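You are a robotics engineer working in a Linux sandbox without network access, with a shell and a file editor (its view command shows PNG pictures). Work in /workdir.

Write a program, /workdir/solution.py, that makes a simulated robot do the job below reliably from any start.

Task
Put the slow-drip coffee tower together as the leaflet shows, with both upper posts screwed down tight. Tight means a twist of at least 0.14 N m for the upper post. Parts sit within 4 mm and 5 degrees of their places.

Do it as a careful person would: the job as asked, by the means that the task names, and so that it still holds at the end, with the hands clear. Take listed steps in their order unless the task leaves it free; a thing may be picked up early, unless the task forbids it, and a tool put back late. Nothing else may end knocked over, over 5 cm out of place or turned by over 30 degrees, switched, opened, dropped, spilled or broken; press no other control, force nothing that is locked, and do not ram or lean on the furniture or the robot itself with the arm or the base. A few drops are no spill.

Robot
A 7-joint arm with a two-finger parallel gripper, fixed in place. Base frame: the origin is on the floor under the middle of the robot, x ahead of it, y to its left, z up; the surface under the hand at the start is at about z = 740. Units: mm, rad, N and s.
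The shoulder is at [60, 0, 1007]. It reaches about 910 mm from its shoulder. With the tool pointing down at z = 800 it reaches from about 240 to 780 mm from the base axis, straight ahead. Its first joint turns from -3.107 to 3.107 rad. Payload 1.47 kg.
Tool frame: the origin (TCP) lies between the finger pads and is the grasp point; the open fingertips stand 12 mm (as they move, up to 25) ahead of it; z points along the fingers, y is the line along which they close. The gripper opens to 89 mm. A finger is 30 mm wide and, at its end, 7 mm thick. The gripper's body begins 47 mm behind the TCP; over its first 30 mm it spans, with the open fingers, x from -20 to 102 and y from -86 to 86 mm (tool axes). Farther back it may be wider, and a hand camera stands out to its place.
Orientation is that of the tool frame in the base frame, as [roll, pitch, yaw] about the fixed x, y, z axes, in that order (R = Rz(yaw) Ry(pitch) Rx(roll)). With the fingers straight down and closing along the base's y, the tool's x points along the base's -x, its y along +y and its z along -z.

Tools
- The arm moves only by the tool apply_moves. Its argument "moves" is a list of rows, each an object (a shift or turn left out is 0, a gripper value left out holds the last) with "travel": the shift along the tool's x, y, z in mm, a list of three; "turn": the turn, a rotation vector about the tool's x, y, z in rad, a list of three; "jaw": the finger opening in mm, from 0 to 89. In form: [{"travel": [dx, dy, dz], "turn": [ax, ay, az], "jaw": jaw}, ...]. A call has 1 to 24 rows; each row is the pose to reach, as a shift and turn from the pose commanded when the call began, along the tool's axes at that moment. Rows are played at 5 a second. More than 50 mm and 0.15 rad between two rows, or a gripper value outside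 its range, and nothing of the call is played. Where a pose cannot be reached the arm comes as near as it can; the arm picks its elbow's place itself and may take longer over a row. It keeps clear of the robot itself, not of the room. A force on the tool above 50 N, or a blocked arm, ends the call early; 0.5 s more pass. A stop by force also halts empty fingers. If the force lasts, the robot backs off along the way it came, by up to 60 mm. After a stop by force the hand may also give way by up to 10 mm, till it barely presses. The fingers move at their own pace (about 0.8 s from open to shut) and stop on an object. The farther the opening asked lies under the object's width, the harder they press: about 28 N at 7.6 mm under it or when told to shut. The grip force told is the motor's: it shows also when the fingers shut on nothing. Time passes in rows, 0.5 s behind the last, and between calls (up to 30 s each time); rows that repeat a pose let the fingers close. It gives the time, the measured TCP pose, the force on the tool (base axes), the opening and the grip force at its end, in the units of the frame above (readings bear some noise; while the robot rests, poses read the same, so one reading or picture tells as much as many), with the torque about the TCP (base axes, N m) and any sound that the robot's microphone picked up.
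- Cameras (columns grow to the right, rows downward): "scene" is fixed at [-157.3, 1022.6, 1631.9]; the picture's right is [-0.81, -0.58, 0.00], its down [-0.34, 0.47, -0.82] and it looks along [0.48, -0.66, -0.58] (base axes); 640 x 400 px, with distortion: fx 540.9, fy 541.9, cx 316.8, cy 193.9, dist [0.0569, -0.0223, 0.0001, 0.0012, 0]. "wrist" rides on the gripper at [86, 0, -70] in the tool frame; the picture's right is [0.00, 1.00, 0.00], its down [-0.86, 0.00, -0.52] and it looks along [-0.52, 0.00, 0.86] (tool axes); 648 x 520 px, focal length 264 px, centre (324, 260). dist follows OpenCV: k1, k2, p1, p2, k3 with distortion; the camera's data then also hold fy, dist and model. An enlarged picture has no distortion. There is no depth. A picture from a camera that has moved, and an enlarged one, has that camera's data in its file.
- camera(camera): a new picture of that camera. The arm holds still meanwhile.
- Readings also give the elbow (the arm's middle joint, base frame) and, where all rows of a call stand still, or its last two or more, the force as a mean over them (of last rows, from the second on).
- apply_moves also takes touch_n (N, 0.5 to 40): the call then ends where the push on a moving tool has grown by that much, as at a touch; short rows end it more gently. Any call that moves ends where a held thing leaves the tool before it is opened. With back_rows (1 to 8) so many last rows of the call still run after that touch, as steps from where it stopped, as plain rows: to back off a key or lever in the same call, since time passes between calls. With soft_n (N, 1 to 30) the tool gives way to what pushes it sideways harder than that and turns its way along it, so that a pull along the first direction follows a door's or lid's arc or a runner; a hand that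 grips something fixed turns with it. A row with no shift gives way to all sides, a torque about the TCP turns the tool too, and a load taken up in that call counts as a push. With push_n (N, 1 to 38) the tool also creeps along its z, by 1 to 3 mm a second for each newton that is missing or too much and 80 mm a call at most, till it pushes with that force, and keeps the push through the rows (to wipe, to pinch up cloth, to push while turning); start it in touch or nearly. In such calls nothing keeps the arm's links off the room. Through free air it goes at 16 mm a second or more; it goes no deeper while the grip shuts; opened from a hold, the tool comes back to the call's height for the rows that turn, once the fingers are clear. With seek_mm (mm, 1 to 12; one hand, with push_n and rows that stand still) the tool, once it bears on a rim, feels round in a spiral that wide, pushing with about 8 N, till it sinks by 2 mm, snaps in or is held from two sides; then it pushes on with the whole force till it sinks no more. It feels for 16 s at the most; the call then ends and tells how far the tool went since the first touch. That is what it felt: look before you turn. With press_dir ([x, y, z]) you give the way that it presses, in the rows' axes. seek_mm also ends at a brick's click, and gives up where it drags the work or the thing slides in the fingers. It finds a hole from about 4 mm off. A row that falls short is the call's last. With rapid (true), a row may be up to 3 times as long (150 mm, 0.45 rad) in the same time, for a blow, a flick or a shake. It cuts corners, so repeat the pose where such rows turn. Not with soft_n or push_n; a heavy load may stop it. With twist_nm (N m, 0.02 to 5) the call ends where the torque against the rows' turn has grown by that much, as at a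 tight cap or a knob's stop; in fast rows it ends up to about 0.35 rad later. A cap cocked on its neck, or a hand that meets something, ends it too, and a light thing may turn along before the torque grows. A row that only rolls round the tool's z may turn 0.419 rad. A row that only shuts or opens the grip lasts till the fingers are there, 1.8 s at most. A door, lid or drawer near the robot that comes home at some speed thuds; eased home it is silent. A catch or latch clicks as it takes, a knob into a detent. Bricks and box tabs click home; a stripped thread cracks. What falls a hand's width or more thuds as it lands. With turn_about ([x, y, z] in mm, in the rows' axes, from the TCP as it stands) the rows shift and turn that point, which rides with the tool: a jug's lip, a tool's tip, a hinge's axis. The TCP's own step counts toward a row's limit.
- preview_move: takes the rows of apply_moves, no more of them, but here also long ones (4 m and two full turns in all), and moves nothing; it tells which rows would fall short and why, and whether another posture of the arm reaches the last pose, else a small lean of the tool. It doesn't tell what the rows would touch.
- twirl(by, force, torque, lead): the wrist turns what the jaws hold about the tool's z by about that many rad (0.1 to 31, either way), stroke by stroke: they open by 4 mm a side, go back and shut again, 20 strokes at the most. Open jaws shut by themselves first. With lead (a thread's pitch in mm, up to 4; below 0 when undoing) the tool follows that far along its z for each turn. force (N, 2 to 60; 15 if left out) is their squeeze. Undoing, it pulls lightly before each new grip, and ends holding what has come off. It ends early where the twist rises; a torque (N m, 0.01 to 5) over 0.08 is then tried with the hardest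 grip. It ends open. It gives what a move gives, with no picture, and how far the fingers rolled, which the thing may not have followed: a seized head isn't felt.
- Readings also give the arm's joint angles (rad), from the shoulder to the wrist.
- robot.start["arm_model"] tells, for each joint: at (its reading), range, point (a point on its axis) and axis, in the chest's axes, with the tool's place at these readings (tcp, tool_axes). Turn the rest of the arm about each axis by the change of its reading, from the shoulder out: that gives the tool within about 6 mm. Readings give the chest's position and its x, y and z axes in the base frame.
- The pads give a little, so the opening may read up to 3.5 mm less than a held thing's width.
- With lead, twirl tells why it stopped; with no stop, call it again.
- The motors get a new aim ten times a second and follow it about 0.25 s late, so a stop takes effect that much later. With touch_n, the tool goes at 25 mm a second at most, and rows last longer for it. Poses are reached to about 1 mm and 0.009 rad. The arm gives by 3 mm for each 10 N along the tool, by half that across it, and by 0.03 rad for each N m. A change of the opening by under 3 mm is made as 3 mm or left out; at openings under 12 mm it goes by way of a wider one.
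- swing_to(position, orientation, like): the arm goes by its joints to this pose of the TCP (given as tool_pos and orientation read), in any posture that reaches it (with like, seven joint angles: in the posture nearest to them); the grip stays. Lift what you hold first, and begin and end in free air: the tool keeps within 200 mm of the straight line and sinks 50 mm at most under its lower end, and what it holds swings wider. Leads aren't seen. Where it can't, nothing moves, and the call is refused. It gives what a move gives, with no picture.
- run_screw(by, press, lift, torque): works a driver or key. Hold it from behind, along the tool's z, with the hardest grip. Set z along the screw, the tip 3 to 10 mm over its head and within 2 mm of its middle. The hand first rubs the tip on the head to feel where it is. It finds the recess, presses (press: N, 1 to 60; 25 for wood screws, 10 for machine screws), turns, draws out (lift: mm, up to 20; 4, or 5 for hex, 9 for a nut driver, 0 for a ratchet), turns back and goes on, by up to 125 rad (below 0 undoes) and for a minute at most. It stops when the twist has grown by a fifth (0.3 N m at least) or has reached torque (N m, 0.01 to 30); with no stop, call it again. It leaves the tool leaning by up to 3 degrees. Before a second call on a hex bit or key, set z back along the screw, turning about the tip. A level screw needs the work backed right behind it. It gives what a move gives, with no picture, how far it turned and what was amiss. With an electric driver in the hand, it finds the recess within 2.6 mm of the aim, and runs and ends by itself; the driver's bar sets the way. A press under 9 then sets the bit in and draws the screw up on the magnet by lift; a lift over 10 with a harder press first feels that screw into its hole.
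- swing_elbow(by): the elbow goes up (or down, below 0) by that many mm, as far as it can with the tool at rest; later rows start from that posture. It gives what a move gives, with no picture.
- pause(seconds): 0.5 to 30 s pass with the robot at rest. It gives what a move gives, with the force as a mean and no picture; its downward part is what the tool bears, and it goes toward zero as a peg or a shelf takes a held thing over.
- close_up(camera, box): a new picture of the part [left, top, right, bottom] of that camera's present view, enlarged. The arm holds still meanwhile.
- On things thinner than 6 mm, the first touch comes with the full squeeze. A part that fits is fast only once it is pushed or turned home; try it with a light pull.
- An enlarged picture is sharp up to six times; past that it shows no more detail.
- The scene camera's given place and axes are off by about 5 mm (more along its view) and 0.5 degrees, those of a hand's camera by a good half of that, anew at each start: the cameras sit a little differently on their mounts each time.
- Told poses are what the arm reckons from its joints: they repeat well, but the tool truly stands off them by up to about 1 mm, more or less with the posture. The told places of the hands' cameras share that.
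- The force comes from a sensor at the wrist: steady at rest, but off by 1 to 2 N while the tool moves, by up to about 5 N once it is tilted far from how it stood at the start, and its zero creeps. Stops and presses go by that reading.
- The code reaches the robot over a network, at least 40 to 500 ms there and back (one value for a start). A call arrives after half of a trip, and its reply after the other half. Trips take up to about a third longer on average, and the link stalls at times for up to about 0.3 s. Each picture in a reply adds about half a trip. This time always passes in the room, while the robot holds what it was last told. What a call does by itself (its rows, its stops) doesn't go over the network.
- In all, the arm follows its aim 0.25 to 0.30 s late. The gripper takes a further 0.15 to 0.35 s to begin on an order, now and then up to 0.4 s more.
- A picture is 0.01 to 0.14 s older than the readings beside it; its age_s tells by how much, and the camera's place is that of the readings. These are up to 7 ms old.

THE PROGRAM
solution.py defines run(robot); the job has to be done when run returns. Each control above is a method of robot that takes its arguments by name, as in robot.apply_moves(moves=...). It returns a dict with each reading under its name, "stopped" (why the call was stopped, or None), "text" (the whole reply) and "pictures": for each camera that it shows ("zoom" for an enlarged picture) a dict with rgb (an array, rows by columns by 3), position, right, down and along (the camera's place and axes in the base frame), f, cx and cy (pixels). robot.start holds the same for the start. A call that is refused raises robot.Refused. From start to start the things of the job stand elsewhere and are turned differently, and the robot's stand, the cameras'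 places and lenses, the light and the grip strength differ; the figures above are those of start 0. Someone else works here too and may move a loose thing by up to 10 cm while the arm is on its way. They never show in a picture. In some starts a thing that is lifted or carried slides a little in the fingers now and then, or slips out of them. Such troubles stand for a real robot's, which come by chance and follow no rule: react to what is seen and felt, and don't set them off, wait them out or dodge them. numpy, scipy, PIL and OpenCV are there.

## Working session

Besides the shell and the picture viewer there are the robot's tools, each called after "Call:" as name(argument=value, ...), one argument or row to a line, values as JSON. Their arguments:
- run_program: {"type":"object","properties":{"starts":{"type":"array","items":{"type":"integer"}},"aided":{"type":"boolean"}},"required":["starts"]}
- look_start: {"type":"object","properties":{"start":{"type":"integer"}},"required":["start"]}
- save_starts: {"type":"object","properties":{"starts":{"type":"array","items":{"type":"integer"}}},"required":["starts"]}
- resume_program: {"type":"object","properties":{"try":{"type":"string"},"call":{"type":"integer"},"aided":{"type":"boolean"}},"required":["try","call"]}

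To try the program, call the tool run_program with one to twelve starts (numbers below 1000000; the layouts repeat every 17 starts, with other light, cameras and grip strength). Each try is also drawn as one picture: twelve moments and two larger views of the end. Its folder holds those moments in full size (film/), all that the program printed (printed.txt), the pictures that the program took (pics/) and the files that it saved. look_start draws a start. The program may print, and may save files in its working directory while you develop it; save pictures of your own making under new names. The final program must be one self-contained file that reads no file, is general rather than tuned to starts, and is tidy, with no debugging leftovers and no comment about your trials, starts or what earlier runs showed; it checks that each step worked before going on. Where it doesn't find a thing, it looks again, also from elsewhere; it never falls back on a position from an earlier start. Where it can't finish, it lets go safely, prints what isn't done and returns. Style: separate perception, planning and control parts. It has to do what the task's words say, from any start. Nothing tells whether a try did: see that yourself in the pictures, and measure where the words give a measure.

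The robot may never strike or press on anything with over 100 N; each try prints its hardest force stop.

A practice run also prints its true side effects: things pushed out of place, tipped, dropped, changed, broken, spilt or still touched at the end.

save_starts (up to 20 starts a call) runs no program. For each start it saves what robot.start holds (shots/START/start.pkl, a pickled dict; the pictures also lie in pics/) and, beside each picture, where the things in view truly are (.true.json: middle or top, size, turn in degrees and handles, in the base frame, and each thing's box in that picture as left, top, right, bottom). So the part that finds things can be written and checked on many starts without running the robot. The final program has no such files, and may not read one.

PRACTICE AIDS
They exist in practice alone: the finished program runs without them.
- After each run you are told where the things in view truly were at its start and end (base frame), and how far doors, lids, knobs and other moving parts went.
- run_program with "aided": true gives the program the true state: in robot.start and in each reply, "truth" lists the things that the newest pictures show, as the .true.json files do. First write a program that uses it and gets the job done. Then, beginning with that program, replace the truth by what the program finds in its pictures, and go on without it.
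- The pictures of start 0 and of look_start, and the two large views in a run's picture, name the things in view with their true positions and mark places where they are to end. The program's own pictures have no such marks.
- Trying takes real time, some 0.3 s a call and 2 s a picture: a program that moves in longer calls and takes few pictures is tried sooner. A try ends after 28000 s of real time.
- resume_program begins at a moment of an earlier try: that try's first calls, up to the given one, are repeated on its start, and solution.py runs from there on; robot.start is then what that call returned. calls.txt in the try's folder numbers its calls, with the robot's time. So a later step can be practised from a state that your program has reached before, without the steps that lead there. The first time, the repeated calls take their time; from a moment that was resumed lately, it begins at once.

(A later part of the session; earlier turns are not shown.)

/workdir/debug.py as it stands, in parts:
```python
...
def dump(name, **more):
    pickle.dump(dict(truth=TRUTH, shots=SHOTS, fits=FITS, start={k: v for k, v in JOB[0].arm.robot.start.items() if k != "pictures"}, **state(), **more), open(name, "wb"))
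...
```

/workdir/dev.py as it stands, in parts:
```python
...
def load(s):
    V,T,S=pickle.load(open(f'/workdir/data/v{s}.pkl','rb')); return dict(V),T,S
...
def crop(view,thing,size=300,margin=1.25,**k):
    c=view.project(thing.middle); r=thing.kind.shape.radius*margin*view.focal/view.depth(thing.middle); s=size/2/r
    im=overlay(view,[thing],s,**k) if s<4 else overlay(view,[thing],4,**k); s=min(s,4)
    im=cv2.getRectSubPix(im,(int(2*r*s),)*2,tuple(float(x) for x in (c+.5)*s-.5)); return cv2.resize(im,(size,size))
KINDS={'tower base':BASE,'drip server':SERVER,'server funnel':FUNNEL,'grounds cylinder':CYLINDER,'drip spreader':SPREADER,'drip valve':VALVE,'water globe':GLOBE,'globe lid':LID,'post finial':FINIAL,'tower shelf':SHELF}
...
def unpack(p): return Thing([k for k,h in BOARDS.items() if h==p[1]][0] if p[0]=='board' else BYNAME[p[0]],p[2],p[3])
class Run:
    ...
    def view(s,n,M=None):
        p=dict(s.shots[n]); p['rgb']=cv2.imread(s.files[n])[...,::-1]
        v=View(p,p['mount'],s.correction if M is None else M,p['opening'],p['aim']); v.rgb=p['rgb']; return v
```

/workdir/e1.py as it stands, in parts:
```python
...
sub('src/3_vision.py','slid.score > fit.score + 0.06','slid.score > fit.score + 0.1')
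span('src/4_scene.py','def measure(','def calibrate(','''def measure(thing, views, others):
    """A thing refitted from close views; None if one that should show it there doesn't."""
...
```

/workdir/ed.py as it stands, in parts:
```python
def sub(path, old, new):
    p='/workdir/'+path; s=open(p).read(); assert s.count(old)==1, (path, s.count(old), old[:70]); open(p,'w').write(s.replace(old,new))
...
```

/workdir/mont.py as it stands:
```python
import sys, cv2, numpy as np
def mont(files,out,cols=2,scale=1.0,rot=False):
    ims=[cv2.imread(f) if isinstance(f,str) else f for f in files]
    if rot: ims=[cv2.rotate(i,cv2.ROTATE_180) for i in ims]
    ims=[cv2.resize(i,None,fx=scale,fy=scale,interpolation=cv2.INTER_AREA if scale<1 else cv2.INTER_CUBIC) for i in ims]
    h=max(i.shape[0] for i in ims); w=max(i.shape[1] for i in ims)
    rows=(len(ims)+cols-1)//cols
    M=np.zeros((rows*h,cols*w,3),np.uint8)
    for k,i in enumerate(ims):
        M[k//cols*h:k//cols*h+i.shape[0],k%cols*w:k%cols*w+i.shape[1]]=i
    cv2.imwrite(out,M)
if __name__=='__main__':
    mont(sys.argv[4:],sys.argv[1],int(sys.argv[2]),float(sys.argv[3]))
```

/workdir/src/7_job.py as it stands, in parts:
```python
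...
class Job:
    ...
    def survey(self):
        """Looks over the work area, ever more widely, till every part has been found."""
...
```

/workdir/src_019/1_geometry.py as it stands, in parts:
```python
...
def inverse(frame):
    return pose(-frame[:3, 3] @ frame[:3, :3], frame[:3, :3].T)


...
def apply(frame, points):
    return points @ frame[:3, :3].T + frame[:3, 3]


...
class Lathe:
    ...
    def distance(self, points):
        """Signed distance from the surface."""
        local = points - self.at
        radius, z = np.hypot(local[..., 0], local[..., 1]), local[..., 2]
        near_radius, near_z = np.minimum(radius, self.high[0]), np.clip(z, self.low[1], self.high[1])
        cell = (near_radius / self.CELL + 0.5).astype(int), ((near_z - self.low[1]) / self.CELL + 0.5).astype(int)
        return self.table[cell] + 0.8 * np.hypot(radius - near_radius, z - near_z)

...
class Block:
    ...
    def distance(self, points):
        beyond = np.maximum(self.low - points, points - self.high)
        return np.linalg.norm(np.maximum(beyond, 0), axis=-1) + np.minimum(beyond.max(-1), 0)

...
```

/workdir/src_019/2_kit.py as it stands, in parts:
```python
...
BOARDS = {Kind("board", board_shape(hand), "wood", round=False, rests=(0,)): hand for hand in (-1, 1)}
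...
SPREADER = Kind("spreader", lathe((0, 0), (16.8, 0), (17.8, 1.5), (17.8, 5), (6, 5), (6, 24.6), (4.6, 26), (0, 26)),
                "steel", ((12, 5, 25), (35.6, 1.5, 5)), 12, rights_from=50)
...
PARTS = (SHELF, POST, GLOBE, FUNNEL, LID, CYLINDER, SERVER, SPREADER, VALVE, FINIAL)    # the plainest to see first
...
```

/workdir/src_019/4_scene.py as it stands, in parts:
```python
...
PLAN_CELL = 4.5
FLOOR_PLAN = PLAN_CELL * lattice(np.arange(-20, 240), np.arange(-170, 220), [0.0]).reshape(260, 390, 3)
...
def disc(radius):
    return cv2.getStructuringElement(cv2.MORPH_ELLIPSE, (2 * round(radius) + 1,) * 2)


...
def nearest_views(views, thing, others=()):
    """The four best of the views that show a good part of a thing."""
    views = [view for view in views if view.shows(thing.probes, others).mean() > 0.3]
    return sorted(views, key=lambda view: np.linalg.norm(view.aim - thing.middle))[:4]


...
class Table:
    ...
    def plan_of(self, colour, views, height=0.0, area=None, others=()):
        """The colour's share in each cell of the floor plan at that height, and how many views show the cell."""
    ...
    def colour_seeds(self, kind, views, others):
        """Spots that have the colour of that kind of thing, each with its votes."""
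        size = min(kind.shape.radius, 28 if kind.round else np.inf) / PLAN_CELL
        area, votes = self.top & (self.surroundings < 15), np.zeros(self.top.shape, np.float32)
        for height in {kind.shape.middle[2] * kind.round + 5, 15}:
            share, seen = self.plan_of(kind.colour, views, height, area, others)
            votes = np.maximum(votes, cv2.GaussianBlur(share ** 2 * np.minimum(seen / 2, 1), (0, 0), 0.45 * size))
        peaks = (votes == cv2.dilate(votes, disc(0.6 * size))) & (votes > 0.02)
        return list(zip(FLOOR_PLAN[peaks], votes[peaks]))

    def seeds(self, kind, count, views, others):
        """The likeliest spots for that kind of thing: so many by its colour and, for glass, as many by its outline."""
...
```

```bash
cd /workdir && cat dev.py debug.py inject.py ed.py show.sh; ls runs; ls runs/020_start102 | head -30; cat t25.py t26.py
```

```text
import glob, pickle, json, time, sys, os
os.environ.setdefault('OPENBLAS_NUM_THREADS','1')
for _f in sorted(glob.glob('/workdir/src/[0-9]_*.py')): exec(compile(open(_f).read(),_f,'exec'))
from mont import mont
np.set_printoptions(precision=2,suppress=True,linewidth=170)
_a=np.arcsin(0.5172); MOUNT=pose([85.65,0,-70.35],np.c_[[0,1,0],[-np.cos(_a),0,-np.sin(_a)],[-np.sin(_a),0,np.cos(_a)]])
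def mkview(p,M=np.eye(4),dist=400):
    v=View(p,MOUNT,M,p.get('opening',88.7),p['aim'] if 'aim' in p else np.array(p['position'])+dist*np.array(p['along'])); v.rgb=p['rgb']; return v
def load(s):
    V,T,S=pickle.load(open(f'/workdir/data/v{s}.pkl','rb')); return dict(V),T,S
def geo(name):
    p=json.load(open(f'/workdir/geo/{name}.json')); p['rgb']=cv2.imread(f'/workdir/geo/{name}.png')[...,::-1]; return p
def overlay(view,things,scale=1,others=(),masked=True,dot=10):
    im=cv2.resize(view.rgb[...,::-1],None,fx=scale,fy=scale,interpolation=cv2.INTER_CUBIC)
    for t in things:
        P,_,w=view.outline(t,150 if t.kind.round else 300,others)
        for (u,v),ww in zip((view.project(P)+0.5)*scale-0.5,w): cv2.circle(im,(int(u*16),int(v*16)),dot,(0,255,0) if ww>.9 else (255,0,255),-1,cv2.LINE_AA,4)
    return im
def crop(view,thing,size=300,margin=1.25,**k):
    c=view.project(thing.middle); r=thing.kind.shape.radius*margin*view.focal/view.depth(thing.middle); s=size/2/r
    im=overlay(view,[thing],s,**k) if s<4 else overlay(view,[thing],4,**k); s=min(s,4)
    im=cv2.getRectSubPix(im,(int(2*r*s),)*2,tuple(float(x) for x in (c+.5)*s-.5)); return cv2.resize(im,(size,size))
KINDS={'tower base':BASE,'drip server':SERVER,'server funnel':FUNNEL,'grounds cylinder':CYLINDER,'drip spreader':SPREADER,'drip valve':VALVE,'water globe':GLOBE,'globe lid':LID,'post finial':FINIAL,'tower shelf':SHELF}
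BYNAME={k.name:k for k in PARTS+(BASE,STAND)}
def unpack(p): return Thing([k for k,h in BOARDS.items() if h==p[1]][0] if p[0]=='board' else BYNAME[p[0]],p[2],p[3])
class Run:
    def __init__(s,d,name='end'):
        s.d=d=glob.glob(f'/workdir/runs/*{d}')[-1]; s.__dict__.update(pickle.load(open(f'{d}/{name}.pkl','rb')))
        s.files=sorted((f for f in glob.glob(d+'/pics/*.png') if not os.path.basename(f).startswith('000')),key=lambda f:int(os.path.basename(f).split('_')[0]))
        t=Table.__new__(Table); t.__dict__.update(s.table); s.table=t
        s.base=unpack(s.base); s.boards=[unpack(p) for p in s.boards]; s.loose=[unpack(p) for p in s.loose]; s.placed=[unpack(p[3]) for p in s.placed]
    def view(s,n,M=None):
        p=dict(s.shots[n]); p['rgb']=cv2.imread(s.files[n])[...,::-1]
        v=View(p,p['mount'],s.correction if M is None else M,p['opening'],p['aim']); v.rgb=p['rgb']; return v


# ---- development hooks
import pickle, time, traceback, os
np.set_printoptions(precision=2, suppress=True, linewidth=170)
LOG = open("log.txt", "w"); SHOTS = []; JOB = []; DEPTH = [0]; DUMPS = []
def log(*a):
    print(f"[{JOB[0].arm.time if JOB else 0:.0f} {time.process_time():.0f} c{CALLS[0]}]", *a, file=LOG, flush=True)
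CALLS = [0]
def wrap(cls, name):
    def deco(f):
        orig = getattr(cls, name)
        setattr(cls, name, lambda *a, **k: f(orig, *a, **k))
    return deco
def gwrap(name):
    def deco(f):
        orig = globals()[name]
        globals()[name] = lambda *a, **k: f(orig, *a, **k)
    return deco
@wrap(Job, "__init__")
def _(orig, self, robot):
    orig(self, robot); JOB.append(self)
@wrap(Arm, "note")
def _(orig, self, reply):
    self.time = reply["time_s"]; self.reply = reply; CALLS[0] += bool(JOB)
    st = reply["stopped"]
    extra = [l for l in reply["text"].split("\n") if l.split(":")[0] not in ("time_s", "tool_pos", "orientation", "wrist_force", "mean force", "moment", "opening", "finger_force", "joint angles", "elbow", "chest position", "chest axes", "stopped", "joints allow a turn about the tool's z of") and not l.endswith("can: row 1")]
    extra = [l[:200] for l in extra if not l.startswith(("stopped in row", "truth", "stops so far"))]
    if JOB and (extra or (st and "by as much as was asked" not in st)): log("  NOTE:", st, extra, reply["wrist_force"], reply["tool_pos"], reply["opening"])
    return orig(self, reply)
@wrap(View, "__init__")
def _(orig, self, picture, mount, correction, opening, aim):
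    orig(self, picture, mount, correction, opening, aim); self.number = len(SHOTS); CALLS[0] += 1
    j = JOB[0]
    SHOTS.append({**{k: v for k, v in picture.items() if k != "rgb"}, "mount": mount, "opening": opening, "aim": aim, "q": j.arm.joints, "hold": j.hold and (j.hold.kind.name, j.hold.frame)})
def brief(t): return f"{t.kind.name} {t.middle.round(1)} tilt {np.degrees(angle_between(t.axis, UP)):.1f} score {t.score:.2f}"
def pack(t): return (t.kind.name, BOARDS.get(t.kind, 0), t.frame, t.score)
def state():
    j = JOB[0]; w = j.place
    return dict(correction=j.camera.correction, table={**w.table.__dict__, "refuted": []}, base=pack(w.base), boards=[pack(t) for t in w.boards], loose=[pack(t) for t in w.loose],
                placed=[(s.kind.name, s.along, s.height, pack(t)) for s, t in w.placed.items()], mount=j.camera.mount, tight=[s.along for s in j.tight])
FITS = []
def dump(name, **more):
    pickle.dump(dict(truth=TRUTH, shots=SHOTS, fits=FITS, start={k: v for k, v in JOB[0].arm.robot.start.items() if k != "pictures"}, **state(), **more), open(name, "wb"))
@wrap(Workplace, "review")
def _(orig, self, views):
    n = len(DUMPS); DUMPS.append(n); dump(f"before{n}.pkl", views=[v.number for v in views]); known = self.things()
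    orig(self, views); log(f"review {n} views {views[0].number}-{views[-1].number} base", self.base.frame[:3, 3], "mount", JOB[0].camera.correction[:3, 3], "missing", [k.name for k in PARTS if self.missing(k)])
    for t in self.things():
        if t not in known and t.kind not in BOARDS or n == 0: log("    new", brief(t))
    for t in known:
        if t not in self.things() and t.kind not in BOARDS: log("    gone", brief(t))
    if n == 0: dump("survey.pkl")
    try:
        for t in truths(views).values():
            if t["name"].split()[-1] in [k.name for k in PARTS] and min(np.linalg.norm(o.middle - t["centre"]) for o in self.things()) > 5: log("    UNKNOWN", t["name"], t["centre"], t["yaw"], t["tilt"])
        if not JOB[0].pending():
            for t in truths(views).values(): log("    TRUE", t["name"], apply(inverse(self.base.frame), np.array(t["centre"])).round(1), t["tilt"])
    except Exception: log(traceback.format_exc(), str(TRUTH.get(views[0].number))[:300])
def truths(views):
    lists = [TRUTH.get(v.number) or [] for v in views]
    return {(t["name"], tuple(t["centre"])): t for l in lists for t in (l["things"] if isinstance(l, dict) else l) if "centre" in t}
@wrap(Workplace, "has_left_its_seat")
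def _(orig, self, step, views):
    r = orig(self, step, views); part = self.placed[step]; others = self.near(part); vs = nearest_views(views, part, others)
    if len(vs) > 1 and (r or not JOB[0].pending()): log("    left", r, step.kind.name, step.along, f"there {refine(part, vs, FIXED, others, (2, 1)).score:.2f}", diff(part, refit(part, vs, others)))
    return r
@wrap(Job, "set_down")
def _(orig, self, frame, stance):
    log("  set down", frame[:3, 3], frame[:3, 2]); return orig(self, frame, stance)
@wrap(Arm, "seek")
def _(orig, self, home, push):
    r = orig(self, home, push); log("    SEEK", push, "to", (self.tool - home)[:3, 3], self.opening); return r
def diff(a, b): return f"d {b.middle - a.middle} {np.degrees(turn_of(b.frame @ inverse(a.frame))).round(1)} score {b.score:.2f}"
@gwrap("measure")
def _(orig, thing, views, others, stiffness):
    r = orig(thing, views, others, stiffness); FITS.append(("measure", [v.number for v in views], pack(r or thing), [pack(o) for o in others]))
    log("    measure", thing.kind.name, [v.number for v in views], r and diff(thing, r)); return r
@gwrap("refit_in_hand")
def _(orig, held, view):
    r = orig(held, view); FITS.append(("hand", [view.number], pack(r), [pack(held)])); R = view.tool[:3, :3]
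    big = np.linalg.norm(r.points - held.points, axis=1).max() > 2.5
    log("    SLID" if big else "    hand", view.number, f"d {(r.middle - held.middle) @ R} {np.degrees(turn_of(r.frame @ inverse(held.frame)) @ R).round(1)} score {r.score:.2f}"); return r
@wrap(Workplace, "is_seated")
def _(orig, self, step, part, slack=1):
    r = orig(self, step, part, slack)
    if slack == 1 and part not in self.loose and step not in self.placed: log("    seated", r, diff(Thing(step.kind, self.seat(step)), part))
    return r
@wrap(Job, "fit")
def _(orig, self, step):
    log("STEP", step.kind.name, step.along); return orig(self, step)
@wrap(Job, "take")
def _(orig, self, part, tr):
    h = tr.hold; log(f"  take {brief(part)} costs {h.cost:.1f} {tr.pick.cost:.1f} {tr.place.cost:.1f} foot {h.frame[:3, 3]} ax {h.frame[:3, 2]}")
    orig(self, part, tr); log("    taken", self.arm.opening)
@wrap(Arm, "lower")
def _(orig, self, home):
    a, c = (self.tool - home)[:3, 3], CALLS[0]; r = orig(self, home); log("    lower from", a, "to", (self.tool - home)[:3, 3], "calls", CALLS[0] - c, self.opening); return r
@wrap(Job, "feel_plate")
def _(orig, self):
    r = orig(self); log("plate felt", round(r - PLATE, 2), "seen", self.place.base.frame[2, 3].round(2)); return r
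@wrap(Job, "report")
def _(orig, self, trouble):
    log("TROUBLE", trouble, self.arm.tool[:3, 3], self.arm.opening); DUMPS.append(0); dump(f"trouble{len(DUMPS)}.pkl")
    TROUBLES.append(str(trouble))
    if len(TROUBLES) > MAXT[0] or (len(TROUBLES) > 3 and len(set(TROUBLES[-4:])) == 1 and "slipped" not in TROUBLES[-1]): raise RuntimeError("too many troubles")
TROUBLES = []; MAXT = [14]
@wrap(Arm, "swing")
def _(orig, self, tool, joints):
    q = self.joints; r = orig(self, tool, joints)
    if not r or np.abs(q - joints).max() > 0.45 and JOB[0].has_bearings: log("    swing", r, q, joints)
    return r
TRUTH = {}
@wrap(Camera, "close_up")
def _(orig, self, points, border):
    if type(self.robot).__name__ != "R":
        class R:
            wrapped = True
            def __init__(s, r): s.r = r
            def __getattr__(s, n): return getattr(s.r, n)
            def close_up(s, **k):
                reply = s.r.close_up(**k); TRUTH[len(SHOTS)] = reply.get("truth"); return reply
        self.robot = R(self.robot)
    return orig(self, points, border)
_run = run
def run(robot):
    try: _run(robot)
    except Exception: log(traceback.format_exc()); print(traceback.format_exc()[-120:])
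    finally: dump("end.pkl"); log("end"); print(len(TROUBLES), "troubles")
@wrap(Job, "nudge")
def _(orig, self, part, path):
    log("  set down NUDGE", brief(part), (path[2] - path[1])[:3, 3], path[1][:3, 2]); return orig(self, part, path)

# ---- practice only: opens the fingers on purpose to exercise the recovery
RNG = [None]; FUSE = [None]; DROPPED = Counter(); MAXT[0] = 45
class Dropper:
    def __init__(s, r): s.r = r
    def __getattr__(s, n): return getattr(s.r, n)
    def apply_moves(s, moves, **k):
        if FUSE[0] is None or k or "jaw" in moves[0] or not JOB[0].hold: return s.r.apply_moves(moves=moves, **k)
        if FUSE[0] >= len(moves):
            FUSE[0] -= len(moves); return s.r.apply_moves(moves=moves, **k)
        n, FUSE[0] = FUSE[0], None
        moves = [dict(m) for m in moves[:n + 3]]; moves[n]["jaw"] = min(89, JOB[0].hold.width + 14)
        s.r.apply_moves(moves=moves); reply = s.r.apply_moves(moves=[{"jaw": 0.0}]); log("  INJECT", JOB[0].hold.kind.name, reply["tool_pos"])
        return {**reply, "stopped": "injected slipped"}
@wrap(Job, "take")
def _(orig, self, part, tr):
    if RNG[0] is None: RNG[0] = np.random.default_rng(int(abs(self.place.base.frame[0, 3]) * 1000)); self.arm.robot = Dropper(self.arm.robot)
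    FUSE[0] = None; orig(self, part, tr); step = self.pending()[0]
    if not DROPPED[step] and RNG[0].random() < 0.55: DROPPED[step] += 1; FUSE[0] = int(RNG[0].integers(1, 22))
def sub(path, old, new):
    p='/workdir/'+path; s=open(p).read(); assert s.count(old)==1, (path, s.count(old), old[:70]); open(p,'w').write(s.replace(old,new))
def span(path, start, end, new):
    p='/workdir/'+path; s=open(p).read(); assert s.count(start)==1, (path, s.count(start), start); i=s.index(start); j=s.index(end,i) if end else len(s); open(p,'w').write(s[:i]+new+s[j:])
grep "INJECT\|TROUBLE\|UNKNOWN\|  new\|gone\|review\|set down\|left True\|^[A-Za-z]*Error\|SLID\|SEEK" $1/log.txt | awk '/review 0/{skip=1;next} /review|INJECT|TROUBLE|SLID|SEEK|set down/{skip=0} !skip' | grep -v "injected slipped" | grep -v "review.*missing \[\]" | sed 's/ base \[.*missing/ missing/; s/ [0-9]* c[0-9]*\]/]/; s/a move fell short (stopped in row [0-9]*: the held thing left the tool[^)]*)/LOST/; s/  */ /g' | cut -c1-110
002_start0
003_start0
004_start0
005_start0
006_start0
007_start0
007_start1
007_start7
008_start10
008_start11
008_start12
008_start13
008_start14
008_start2
008_start3
008_start4
008_start5
008_start6
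008_start8
008_start9
009_start15
009_start16
010_start0
010_start6
011_start0
012_start0
013_start0
013_start1
013_start2
013_start3
013_start4
013_start5
013_start6
013_start7
014_start0
015_start0
015_start6
015_start7
015_start8
016_start0
017_start1
017_start2
017_start3
017_start4
018_start10
018_start5
018_start9
019_start11
019_start12
019_start13
019_start14
019_start15
019_start16
020_start102
020_start103
020_start104
020_start105
020_start106
020_start107
020_start108
020_start109
020_start110
020_start111
020_start112
020_start113
021_start108
before0.pkl
before1.pkl
before2.pkl
before4.pkl
before6.pkl
before8.pkl
calls.txt
end.pkl
film
film.png
log.txt
pics
printed.txt
solution.py
survey.pkl
trouble10.pkl
trouble4.pkl
trouble6.pkl
trouble8.pkl
from dev import *
# t25.py size run:dump:x,y,z[:radius] : crops of the dump's views round a point
size=int(sys.argv[1]); ims=[]
for a in sys.argv[2:]:
    d,name,p,*m=a.split(':'); r=Run(d,name); p=np.array(eval(p),float); rad=float(m[0]) if m else 80; vs=[r.view(n) for n in r.views]
    vs=sorted(vs,key=lambda v:np.linalg.norm(v.aim-p)-1e4*v.shows(p[None])[0])[:4]
    for v in vs:
        c=v.project(p); w=rad*v.focal/v.depth(p); ims.append(cv2.resize(cv2.getRectSubPix(v.rgb[...,::-1].copy(),(int(2*w),)*2,tuple(map(float,c))),(size,size),interpolation=cv2.INTER_CUBIC))
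cv2.imwrite('tmp/a.png',np.vstack([np.hstack(ims[i:i+4]) for i in range(0,len(ims),4)]))
from dev import *
# t26.py run dump kind x,y,z : why a search fails
d,name,kind,p=sys.argv[1:5]; r=Run(d,name); kind=BYNAME[kind]; p=np.array(eval(p),float); vs=[r.view(n) for n in r.views]; T=r.table
others=[t for t in [r.base]+r.boards+r.loose+r.placed if not (t.kind is kind and np.linalg.norm(t.middle-p)<40)]
S=T.seeds(kind,6,vs,others); print([(int(np.linalg.norm((s-p)[:2])),round(float(v),2)) for s,v in S],len(S))
s=min(S,key=lambda s:np.linalg.norm((s[0]-p)[:2]))[0]
for spot in (s,p*[1,1,0]):
  for att,_ in attitudes_of(kind):
    t0=time.time(); f=T.search(kind,spot,vs,att,others); print('  ',(f.middle-p).round(),round(np.degrees(angle_between(f.axis,UP))),round(f.score,2),f'{time.time()-t0:.1f}s',end=';')
  print()
```

```bash
cd /workdir && cat > t40.py <<'E'
from dev import *
for s in (103,104,110):
    r=Run(f'020_start{s}','survey'); V,T,S=load(s%17)
    print(s, r.base.middle, type(T), len(T))
    t=T[0] if isinstance(T,list) else list(T.items())[0]; print(str(t)[:400])
    print([ (k, len(v) if hasattr(v,'__len__') else v) for k,v in list(V.items())[:3]])
r=Run('020_start102','before0'); print(r.views,len(r.shots),len(r.files))
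E
python3 t40.py; ls shots | head -30; ls shots/0 shots/0/pics
```

```text
103 [411.38 455.25 793.53] <class 'list'> 16
{'name': 'tower base', 'centre': [411.0, 456.0, 793.0], 'size': [260.0, 100.0, 106.0], 'yaw': 42.0, 'tilt': 0, 'foot_top_z': [740.0, 846.0]}
[('wide0_full', 13), ('wide1_full', 13), ('wide2_full', 13)]
104 [607.58 176.78 793.11] <class 'list'> 16
{'name': 'tower base', 'centre': [607.0, 177.0, 793.0], 'size': [260.0, 100.0, 106.0], 'yaw': -27.0, 'tilt': 0, 'foot_top_z': [740.0, 846.0]}
[('wide0_full', 13), ('wide1_full', 13), ('wide2_full', 13)]
110 [459.84 407.14 792.83] <class 'list'> 16
{'name': 'tower base', 'centre': [460.0, 407.0, 793.0], 'size': [260.0, 100.0, 106.0], 'yaw': -105.0, 'tilt': 0, 'foot_top_z': [740.0, 846.0]}
[('wide0_full', 13), ('wide1_full', 13), ('wide2_full', 13)]
[12, 13, 14, 15, 16, 17, 18, 19, 20, 21, 22, 23] 24 170
0
1
10
11
12
13
14
15
16
2
3
4
5
6
7
8
9
shots/0:
pics
start.pkl

shots/0/pics:
000_scene.json
000_scene.png
000_scene.true.json
000_wrist.json
000_wrist.png
000_wrist.true.json
```

```bash
cd /workdir && cat > t40.py <<'E'
from dev import *
for s in range(17):
    V,T,S=load(s)
    J=json.load(open(f'shots/{s}/pics/000_scene.true.json')); J=J['things'] if isinstance(J,dict) else J
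    print(s,len(T),len(J),sorted(Counter(t['name'].split()[-1] for t in T if 'centre' in t).items()))
print([t for t in T if 'centre' not in t][:2]); print(J[:30])
E
python3 t40.py | cut -c1-1500
```

```text
0 16 16 [('base', 1), ('cylinder', 2), ('finial', 1), ('funnel', 2), ('globe', 2), ('lid', 1), ('server', 2), ('shelf', 1), ('spreader', 2), ('valve', 2)]
1 16 16 [('base', 1), ('cylinder', 2), ('finial', 1), ('funnel', 2), ('globe', 2), ('lid', 1), ('server', 2), ('shelf', 1), ('spreader', 2), ('valve', 2)]
2 16 16 [('base', 1), ('cylinder', 2), ('finial', 1), ('funnel', 2), ('globe', 2), ('lid', 1), ('server', 2), ('shelf', 1), ('spreader', 2), ('valve', 2)]
3 16 16 [('base', 1), ('cylinder', 2), ('finial', 1), ('funnel', 2), ('globe', 2), ('lid', 1), ('server', 2), ('shelf', 1), ('spreader', 2), ('valve', 2)]
4 16 16 [('base', 1), ('cylinder', 2), ('finial', 1), ('funnel', 2), ('globe', 2), ('lid', 1), ('server', 2), ('shelf', 1), ('spreader', 2), ('valve', 2)]
5 16 16 [('base', 1), ('cylinder', 2), ('finial', 1), ('funnel', 2), ('globe', 2), ('lid', 1), ('server', 2), ('shelf', 1), ('spreader', 2), ('valve', 2)]
6 16 16 [('base', 1), ('cylinder', 2), ('finial', 1), ('funnel', 2), ('globe', 2), ('lid', 1), ('server', 2), ('shelf', 1), ('spreader', 2), ('valve', 2)]
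7 16 16 [('base', 1), ('cylinder', 2), ('finial', 1), ('funnel', 2), ('globe', 2), ('lid', 1), ('server', 2), ('shelf', 1), ('spreader', 2), ('valve', 2)]
8 16 16 [('base', 1), ('cylinder', 2), ('finial', 1), ('funnel', 2), ('globe', 2), ('lid', 1), ('server', 2), ('shelf', 1), ('spreader', 2), ('valve', 2)]
9 16 16 [('base', 1), ('cylinder', 2), ('finial', 1), ('funnel', 2), ('globe', 2), ('lid', 1), ('server', 2), ('shelf', 1), ('spreader', 2), ('valve', 2)]
10 16 16 [('base', 1), ('cylinder', 2), ('finial', 1), ('funnel', 2), ('globe', 2), ('lid', 1), ('server', 2), ('shelf', 1), ('spreader', 2), ('valve', 2)]
11 16 16 [('base', 1), ('cylinder', 2), ('finial', 1), ('funnel', 2), ('globe', 2), ('lid', 1), ('server', 2), ('shelf', 1), ('spreader', 2), ('valve', 2)]
12 16 16 [('base', 1), ('cylinder', 2), ('finial', 1), ('funnel', 2), ('globe', 2), ('lid', 1), ('server', 2), ('shelf', 1), ('spreader', 2), ('valve', 2)]
13 16 16 [('base', 1), ('cylinder', 2), ('finial', 1), ('funnel', 2), ('globe', 2), ('lid', 1), ('server', 2), ('shelf', 1), ('spreader', 2), ('valve', 2)]
14 16 16 [('base', 1), ('cylinder', 2), ('finial', 1), ('funnel', 2), ('globe', 2), ('lid', 1), ('server', 2), ('shelf', 1), ('spreader', 2), ('valve', 2)]
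15 16 16 [('base', 1), ('cylinder', 2), ('finial', 1), ('funnel', 2), ('globe', 2), ('lid', 1), ('server', 2), ('shelf', 1), ('spreader', 2), ('valve', 2)]
16 16 16 [('base', 1), ('cylinder', 2), ('finial', 1), ('funnel', 2), ('globe', 2), ('lid', 1), ('server', 2), ('shelf', 1), ('spreader', 2), ('valve', 2)]
[]
[{'name': 'tower base', 'centre': [418.0, 403.0, 793.0], 'size': [260.0, 100.0, 106.0], 'yaw': -138.0, 'tilt': 0, 'foot_top_z': [740.0, 846.0], 'box': [272, 153, 376, 229]}, {'name': 'drip server', 'centre': [223.0, 425.0, 772.0], 'size': [54.0, 54.0, 45.0], 'yaw': 96.0, 'tilt': 0, 'foot_top_z': [750.0, 795.0], 'box': [328, 232, 352, 261]}, {'name': 'server funnel', 'centre': [122.0, 472.0, 759.0], 'size': [56.0, 56.0, 18.0], 'yaw': -125.0, 'tilt': 0, 'foot_top_z': [750.0, 768.0], 'box': [321, 278, 348, 304]}, {'name': 'grounds cylinder', 'centre': [238.0, 592.0, 786.0], 'size': [44.0, 44.0, 68.0], 'yaw': -45.0, 'tilt': 0, 'foot_top_z': [752.0, 820.0], 'box': [254, 238, 276, 268]}, {'name': 'drip spreader', 'centre': [31.0, 587.0, 758.0], 'size': [36.0, 36.0, 26.0], 'yaw': -15.0, 'tilt': 23, 'foot_top_z': [737.0, 780.0], 'box': [284, 337, 303, 357]}, {'name': 'drip valve', 'centre': [236.0, 512.0, 767.0], 'size': [25.0, 25.0, 34.0], 'yaw': -140.0, 'tilt': 0, 'foot_top_z': [750.0, 784.0], 'box': [295, 244, 307, 259]}, {'name': 'water globe', 'centre': [298.0, 532.0, 790.0], 'size': [56.0, 53.0, 68.0], 'yaw': -45.0, 'tilt': 0, 'foot_top_z': [756.0, 824.0], 'box': [274, 212, 298, 239]}, {'name': 'globe lid', 'centre': [189.0, 542.0, 764.0], 'size': [42.0, 42.0, 28.0], 'yaw': -45.0, 'tilt': 0, 'foot_top_z': [750.0, 778.0], 'box': [285, 267, 304, 283]}, {'name': 'post finial', 'centre': [174.0, 606.0, 762.0], 'size': [20.0, 20.0, 25.0], 'yaw': 149.0, 'tilt': 0, 'foot_top_z':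 [750.
```

```bash
cd /workdir && cat > t40.py <<'E'
from dev import *
import re,collections
REF={}
for f in sorted(glob.glob('runs/*/survey.pkl')):
    d=f.split('/')[1]; s=int(d.split('start')[1])%17
    try: r=Run(d,'survey')
    except Exception as e: continue
    if len(r.loose)!=20: continue
    T=load(s)[1]
    bad=[t['name'] for t in T if t['name']!='tower base' and min(np.linalg.norm(o.middle-t['centre']) for o in r.loose if o.kind is KINDS[t['name']])>6]
    q=sum(t.score for t in r.loose)-5*len(bad)
    if s not in REF or q>REF[s][0]: REF[s]=(q,d,bad,[(t.kind.name,0,t.frame,t.score) for t in r.loose],[('board',BOARDS[b.kind],b.frame,b.score) for b in r.boards])
for s in sorted(REF): print(s,round(REF[s][0],1),REF[s][1:3],round(min(p[3] for p in REF[s][3]),2))
pickle.dump(REF,open('data/ref.pkl','wb'))
sc=collections.defaultdict(list); ms=collections.defaultdict(list)
for s in range(102,114):
    r=Run(f'020_start{s}','survey'); ref=[unpack(p) for p in REF[s%17][3]]
    for t in r.loose:
        ok=min(np.linalg.norm(o.middle-t.middle) for o in ref if o.kind is t.kind)<6
        sc[t.kind.name,ok].append(round(t.score,2))
    for m in re.finditer(r'take (\w+).*\n.*measure \w+.*score ([\d.]+)',open(r.d+'/log.txt').read()): ms[m[1]].append(float(m[2]))
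for k in sorted(sc): print(k,np.percentile(sc[k],[0,10,50,100]),len(sc[k]),'close',np.percentile(ms[k[0]],[0,10,50,100]) if k[1] else '')
loc=collections.defaultdict(list)
for s in REF:
    B=[unpack(p) for p in REF[s][4]]
    for p in map(unpack,REF[s][3]):
        b=min(B,key=lambda b:b.distance(p.middle)); l=apply(inverse(b.frame),p.middle)*[BOARDS[b.kind],1,1]; loc[p.kind.name].append(l)
for k in loc: print(k,np.median(loc[k],0),np.ptp(loc[k],axis=0))
E
python3 t40.py | cut -c1-200
```

```text
0 14.2 ('015_start0', []) 0.57
1 14.1 ('017_start1', []) 0.52
2 15.1 ('017_start2', []) 0.62
3 14.8 ('020_start105', []) 0.59
4 15.1 ('017_start4', []) 0.62
5 14.0 ('018_start5', []) 0.56
6 15.1 ('020_start108', []) 0.64
7 12.9 ('013_start7', []) 0.5
8 14.4 ('020_start110', []) 0.49
9 14.8 ('020_start111', []) 0.61
10 12.1 ('020_start112', []) 0.48
11 14.9 ('020_start113', []) 0.61
12 13.7 ('019_start12', []) 0.55
14 14.4 ('019_start14', []) 0.54
15 14.3 ('019_start15', []) 0.52
16 14.1 ('019_start16', []) 0.57
('cylinder', np.True_) [0.5  0.57 0.67 0.72] 23 close [0.57 0.69 0.74 0.83]
('finial', np.True_) [0.46 0.61 0.73 0.81] 24 close [0.76 0.79 0.83 0.88]
('funnel', np.True_) [0.72 0.75 0.84 0.87] 24 close [0.8  0.87 0.9  0.92]
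('globe', np.True_) [0.53 0.66 0.76 0.84] 24 close [0.76 0.79 0.83 0.85]
('lid', np.True_) [0.49 0.67 0.74 0.81] 24 close [0.72 0.81 0.83 0.86]
('post', np.False_) [0.46 0.46 0.46 0.46] 1 close 
('post', np.True_) [0.58 0.71 0.76 0.78] 23 close [0.65 0.74 0.76 0.78]
('server', np.True_) [0.41 0.5  0.61 0.66] 23 close [0.62 0.63 0.68 0.72]
('shelf', np.False_) [0.44 0.44 0.45 0.45] 2 close 
('shelf', np.True_) [0.63 0.71 0.77 0.83] 22 close [0.73 0.76 0.82 0.87]
('spreader', np.False_) [0.41 0.41 0.41 0.41] 1 close 
('spreader', np.True_) [0.56 0.58 0.69 0.78] 22 close [0.37 0.77 0.85 0.9 ]
('valve', np.True_) [0.56 0.63 0.67 0.7 ] 24 close [0.61 0.63 0.65 0.81]
shelf [ 0.56  1.24 22.75] [1.33 2.16 2.24]
post [-84.85 -71.34  63.51] [1.2  2.58 1.27]
globe [ 85.42 -72.41  50.43] [194.39 139.05  24.39]
funnel [  -4.6  -212.68   19.48] [264.29 191.32  10.85]
lid [ -17.64 -141.85   24.39] [194.15 220.17  11.15]
cylinder [  0.25 -71.9   46.48] [252.56 197.82  25.66]
server [  84.78 -230.81   32.76] [261.38 121.2   10.74]
spreader [-139.51 -163.64   20.35] [141.01 203.68  10.93]
valve [  77.63 -165.47   20.1 ] [302.86 247.23  12.27]
finial [-147.56 -145.08   13.14] [233.7  195.45  14.14]
```

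```bash
cd /workdir && grep -h "new board" runs/020_*/log.txt | awk '{printf $NF" "}'; echo; cat > t41.py <<'E'
from dev import *
REF=pickle.load(open('data/ref.pkl','rb'))
# rank of the true things among the seeds
for s in range(102,114):
    r=Run(f'020_start{s}','before0'); vs=[r.view(n) for n in r.views]; T=r.table
    ref=[unpack(p) for p in REF[s%17][3]]; others=[r.base]+[unpack(p) for p in REF[s%17][4]]; out=[]
    for k in PARTS:
        if k.colour!='glass':
            S=T.seeds(k,40,vs,others); o=[]
            for t in ref:
                if t.kind is k:
                    i=next((i for i,(p,v) in enumerate(S) if np.abs(p-t.middle)[:2].max()<8+.22*k.shape.radius),None); o.append('--' if i is None else f'{i}/{S[i][1]:.2f}'.replace('0.','.'))
            out.append(k.name[:3]+' '+' '.join(o))
        others+=[t for t in ref if t.kind is k]
    print(s,'|'.join(out),flush=True)
E
time python3 t41.py
```

```text
0.43 0.37 0.43 0.40 0.43 0.45 0.44 0.47 0.43 0.44 0.43 0.29 0.42 0.47 0.49 0.39 0.40 0.41 0.50 0.45 0.35 0.44 0.45 0.51 
102 she 1/.36 0/.38|pos 5/.44 6/.37|glo 1/.67 0/.83|fun 1/.67 0/.71|lid 0/.72 1/.71|cyl 0/.62 1/.48|spr 3/.44 4/.28|val 0/.59 2/.45|fin 0/.61 1/.32
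103 she 1/.38 0/.40|pos 5/.40 8/.30|glo 2/.67 1/.67|fun 0/.82 1/.68|lid 0/.79 2/.72|cyl 0/.49 2/.30|spr 3/.66 0/.71|val 1/.45 0/.54|fin 2/.36 0/.58
104 she -- --|pos 5/.34 4/.40|glo 1/.78 2/.75|fun 0/.80 1/.78|lid 1/.57 0/.72|cyl 2/.51 0/.59|spr 0/.71 2/.54|val 2/.48 0/.51|fin 0/.68 1/.65
105 she 1/.35 0/.36|pos 4/.40 6/.36|glo 2/.68 1/.70|fun 0/.74 1/.72|lid 0/.65 1/.64|cyl 0/.56 1/.52|spr 2/.68 3/.65|val 1/.45 0/.59|fin 1/.38 3/.29
106 she -- 1/.32|pos 8/.27 6/.37|glo 2/.69 1/.70|fun 1/.64 0/.80|lid 0/.73 1/.62|cyl 3/.30 0/.50|spr 1/.47 3/.24|val 0/.63 2/.45|fin 0/.65 1/.61
107 she -- 0/.41|pos 10/.41 16/.25|glo 1/.64 0/.71|fun 1/.64 0/.80|lid 0/.79 2/.64|cyl 1/.30 0/.56|spr 0/.63 3/.36|val 0/.62 1/.46|fin 0/.55 2/.48
108 she 1/.29 0/.34|pos 4/.39 5/.33|glo 2/.72 0/.84|fun 0/.70 1/.68|lid 0/.72 1/.69|cyl 1/.56 3/.48|spr 3/.43 1/.71|val 1/.43 0/.58|fin 0/.50 1/.48
109 she -- --|pos 5/.31 4/.44|glo 0/.80 2/.74|fun 0/.74 1/.73|lid 0/.59 1/.52|cyl 0/.49 1/.41|spr 0/.70 8/.42|val 4/.23 0/.39|fin 0/.50 1/.50
110 she 1/.36 0/.36|pos 3/.46 9/.31|glo 2/.70 1/.71|fun 1/.74 0/.81|lid 1/.75 0/.75|cyl 3/.32 0/.59|spr 0/.74 1/.73|val 1/.42 0/.51|fin 1/.43 2/.40
111 she 0/.40 1/.37|pos 9/.28 5/.44|glo 1/.65 0/.78|fun 1/.62 0/.76|lid 1/.75 0/.78|cyl 1/.39 0/.45|spr 0/.68 3/.43|val 1/.47 0/.48|fin 1/.62 0/.62
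112 she 1/.30 0/.34|pos 4/.39 9/.27|glo 2/.72 0/.89|fun 1/.62 0/.82|lid 2/.43 0/.70|cyl 1/.44 2/.39|spr 4/.53 7/.20|val 0/.59 2/.38|fin 2/.44 0/.67
113 she 1/.30 --|pos 6/.33 4/.45|glo 0/.80 1/.74|fun 1/.75 0/.82|lid 0/.74 1/.63|cyl 0/.51 1/.40|spr 0/.72 6/.40|val 2/.37 1/.45|fin 0/.64 1/.48
real	0m27.941s
user	0m27.583s
sys	0m0.332s
```

```bash
cd /workdir && cp -r src src_020 && cat > tmp/e.py <<'E'
from ed import *
sub('src/4_scene.py','''            votes = np.maximum(votes, cv2.GaussianBlur(share ** 2 * np.minimum(seen / 2, 1), (0, 0), 0.45 * size))
''','''            share = share ** 2 * np.minimum(seen / 2, 1)
            here, round_about = (cv2.GaussianBlur(share, (0, 0), width * size) for width in (0.45, 1.5))
            votes = np.maximum(votes, here - 0.7 * round_about)
''')
sub('src/4_scene.py','''"""Spots that have the colour of that kind of thing, each with its votes."""''','''"""Spots that stand out with the colour of that kind of thing, each with its votes."""''')
E
PYTHONPATH=. python3 tmp/e.py; python3 t41.py
```

```text
102 she 1/.30 0/.32|pos 5/.35 7/.31|glo 1/.59 0/.71|fun 1/.57 0/.61|lid 0/.63 1/.61|cyl 0/.54 1/.42|spr 6/.38 7/.24|val 0/.53 2/.40|fin 0/.54 1/.29
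103 she 1/.32 0/.34|pos 6/.32 8/.25|glo 2/.58 1/.58|fun 0/.67 1/.57|lid 0/.67 1/.59|cyl 0/.44 2/.26|spr 1/.57 0/.61|val 1/.40 0/.49|fin 2/.32 0/.52
104 she -- --|pos 5/.30 4/.35|glo 0/.68 2/.65|fun 0/.67 1/.65|lid 1/.50 0/.60|cyl 1/.45 0/.52|spr 0/.61 1/.48|val 2/.43 0/.46|fin 0/.61 1/.58
105 she 0/.30 1/.30|pos 4/.34 5/.31|glo 1/.59 0/.61|fun 0/.62 1/.61|lid 0/.56 1/.53|cyl 0/.49 1/.45|spr 0/.59 1/.57|val 1/.40 0/.53|fin 1/.33 3/.26
106 she -- 1/.28|pos 7/.23 4/.31|glo 2/.59 1/.61|fun 1/.53 0/.67|lid 0/.63 1/.54|cyl 3/.26 0/.44|spr 1/.41 5/.22|val 0/.57 2/.41|fin 0/.58 1/.55
107 she -- 0/.35|pos 9/.31 17/.19|glo 1/.56 0/.61|fun 1/.54 0/.67|lid 0/.67 2/.52|cyl 1/.27 0/.49|spr 0/.55 4/.33|val 0/.55 1/.41|fin 0/.49 2/.43
108 she 1/.25 0/.29|pos 4/.34 5/.29|glo 2/.63 0/.72|fun 0/.59 1/.57|lid 0/.63 1/.60|cyl 0/.49 3/.42|spr 5/.38 0/.62|val 1/.39 0/.52|fin 0/.45 1/.43
109 she -- --|pos 6/.27 5/.38|glo 0/.69 1/.64|fun 0/.62 1/.61|lid 0/.49 1/.42|cyl 0/.43 1/.36|spr 0/.61 8/.38|val 4/.20 0/.35|fin 0/.44 1/.44
110 she 1/.31 0/.31|pos 3/.39 5/.26|glo 2/.61 1/.61|fun 1/.62 0/.68|lid 0/.64 1/.64|cyl 3/.28 0/.51|spr 0/.64 1/.63|val 1/.38 0/.46|fin 1/.38 2/.36
111 she 0/.34 1/.32|pos 10/.23 7/.34|glo 1/.56 0/.68|fun 1/.52 0/.59|lid 1/.62 0/.66|cyl 1/.35 0/.39|spr 0/.59 4/.38|val 1/.42 0/.44|fin 0/.55 1/.55
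112 she 1/.26 0/.29|pos 4/.34 8/.23|glo 2/.62 0/.75|fun 1/.52 0/.69|lid 2/.38 0/.61|cyl 1/.39 2/.34|spr 5/.46 7/.18|val 0/.53 2/.34|fin 2/.40 0/.60
113 she 1/.26 --|pos 5/.29 4/.38|glo 0/.69 1/.64|fun 1/.63 0/.69|lid 0/.64 1/.54|cyl 0/.45 1/.35|spr 0/.62 2/.36|val 2/.33 1/.41|fin 0/.57 1/.42
```

```bash
cd /workdir && cp src_020/4_scene.py src/ && cat > t42.py <<'E'
from dev import *
REF=pickle.load(open('data/ref.pkl','rb')); ims=[]
for s in (102,109,112):
    r=Run(f'020_start{s}','before0'); vs=[r.view(n) for n in r.views]; T=r.table
    ref=[unpack(p) for p in REF[s%17][3]]; others=[t for t in ref if PARTS.index(t.kind)<PARTS.index(SPREADER)]
    area=T.top&(T.surroundings<15); sh,seen=T.plan_of('steel',vs,15,area,others)
    im=cv2.resize(np.uint8(np.dstack([sh*200+55*area,sh*255,sh*255])),None,fx=3,fy=3,interpolation=0)
    for i,(p,v) in enumerate(T.seeds(SPREADER,16,vs,others)):
        c=((p-FLOOR_PLAN[0,0])[:2]/PLAN_CELL*3).astype(int); cv2.putText(im,str(i),(c[1],c[0]),0,.45,(0,0,255),1)
    ims.append(im[:620,330:1080]); print(T.tone)
    t=[t for t in ref if t.kind is SPREADER]
    ims[-1][:150,:600]=np.hstack([crop(v,x,150,2,dot=1) for x in t for v in nearest_views(vs,x)[:2]])
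cv2.imwrite('tmp/a.png',cv2.resize(np.hstack(ims),None,fx=.8,fy=.8,interpolation=cv2.INTER_AREA))
E
python3 t42.py
```

```text
[ 5.14  0.36 -0.39]
[ 5.17  0.37 -0.37]
[ 5.17  0.26 -0.33]
```

View /workdir/tmp/a.png

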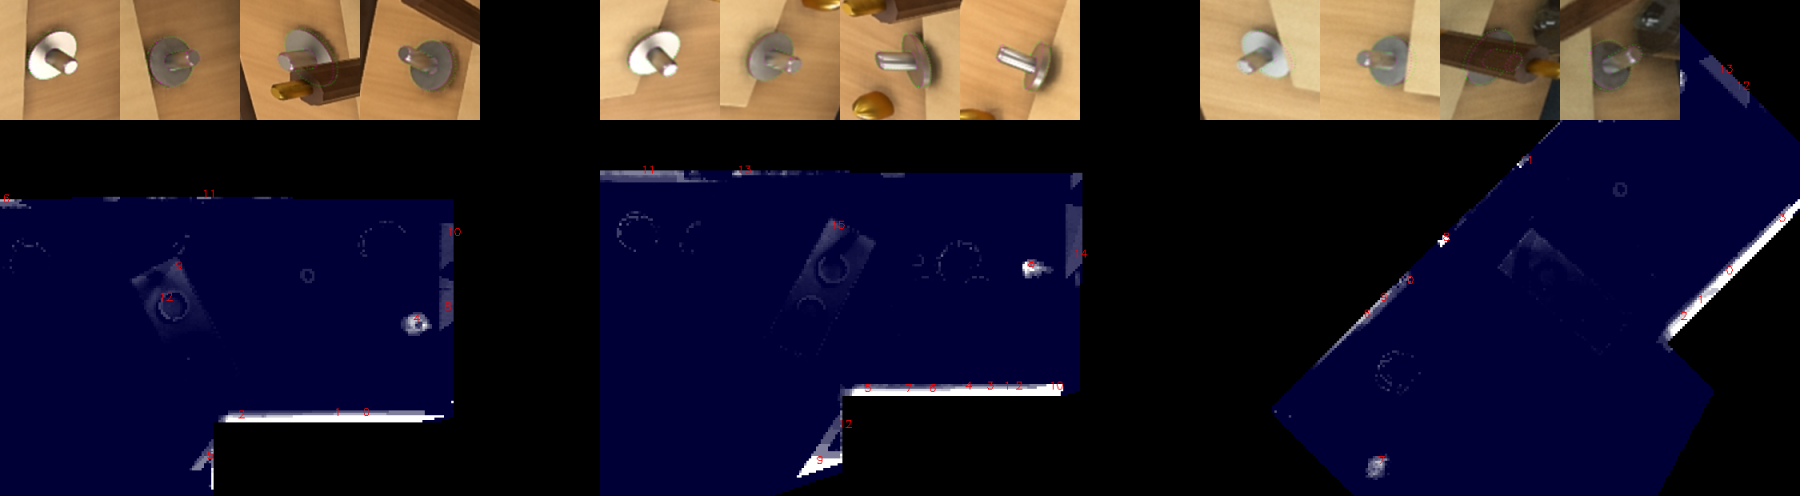

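```bash
cd /workdir && cat > tmp/e.py <<'E'
from ed import *
sub('src/4_scene.py','''            votes = np.maximum(votes, cv2.GaussianBlur(share ** 2 * np.minimum(seen / 2, 1), (0, 0), 0.45 * size))
''','''            share = cv2.morphologyEx(np.where(area, share ** 2, 1), cv2.MORPH_TOPHAT, disc(20))
            votes = np.maximum(votes, cv2.GaussianBlur(share * np.minimum(seen / 2, 1), (0, 0), 0.45 * size))
''')
sub('src/4_scene.py','''"""Spots that have the colour of that kind of thing, each with its votes."""''','''"""Spots that have the colour of that kind of thing, each with its votes; strips along the border don't count."""''')
E
PYTHONPATH=. python3 tmp/e.py; python3 t41.py
```

```text
102 she 1/.36 0/.38|pos 4/.44 5/.37|glo 1/.67 0/.83|fun 1/.67 0/.71|lid 0/.72 1/.71|cyl 0/.62 1/.48|spr 0/.44 4/.28|val 0/.59 2/.45|fin 0/.61 1/.32
103 she 1/.38 0/.40|pos 5/.40 8/.30|glo 1/.67 0/.67|fun 0/.82 1/.68|lid 0/.79 2/.72|cyl 0/.49 1/.30|spr 1/.66 0/.71|val 1/.45 0/.54|fin 2/.36 0/.58
104 she -- --|pos 5/.34 4/.40|glo 0/.78 1/.75|fun 0/.80 1/.78|lid 1/.57 0/.72|cyl 2/.51 0/.59|spr 0/.71 1/.54|val 2/.48 0/.51|fin 0/.68 1/.65
105 she 1/.35 0/.36|pos 3/.40 5/.36|glo 1/.68 0/.70|fun 0/.74 1/.72|lid 0/.65 1/.64|cyl 0/.56 1/.52|spr 0/.68 1/.65|val 1/.45 0/.59|fin 1/.38 3/.29
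106 she -- 1/.31|pos 8/.27 5/.37|glo 1/.69 0/.70|fun 1/.64 0/.80|lid 0/.73 1/.62|cyl 2/.30 0/.50|spr 0/.47 1/.24|val 0/.63 2/.45|fin 0/.65 1/.61
107 she -- 0/.41|pos 9/.41 15/.25|glo 1/.64 0/.71|fun 1/.64 0/.80|lid 0/.79 1/.64|cyl 1/.30 0/.56|spr 0/.63 2/.36|val 0/.62 1/.46|fin 0/.55 2/.48
108 she 1/.29 0/.34|pos 4/.39 5/.33|glo 1/.72 0/.84|fun 0/.70 1/.68|lid 0/.72 1/.69|cyl 1/.56 2/.48|spr 3/.43 0/.71|val 1/.43 0/.58|fin 0/.50 1/.48
109 she -- --|pos 5/.31 4/.44|glo 0/.80 1/.74|fun 0/.74 1/.73|lid 0/.59 1/.52|cyl 0/.49 1/.41|spr 0/.70 2/.42|val 4/.23 0/.39|fin 0/.50 1/.50
110 she 0/.36 1/.36|pos 3/.46 7/.31|glo 1/.70 0/.71|fun 1/.74 0/.81|lid 1/.75 0/.75|cyl 2/.32 0/.59|spr 0/.74 1/.73|val 1/.42 0/.51|fin 1/.43 2/.40
111 she 0/.40 1/.37|pos 8/.28 5/.44|glo 1/.65 0/.78|fun 1/.62 0/.76|lid 1/.75 0/.78|cyl 1/.39 0/.45|spr 0/.68 1/.43|val 1/.47 0/.48|fin 1/.62 0/.62
112 she 1/.30 0/.34|pos 4/.39 8/.27|glo 1/.72 0/.89|fun 1/.62 0/.82|lid 1/.43 0/.70|cyl 1/.44 2/.39|spr 2/.53 5/.20|val 0/.59 2/.38|fin 2/.44 0/.67
113 she 1/.29 --|pos 5/.33 3/.45|glo 0/.80 1/.74|fun 1/.75 0/.82|lid 0/.74 1/.63|cyl 0/.51 1/.40|spr 0/.72 3/.40|val 2/.37 1/.45|fin 0/.64 1/.48
```

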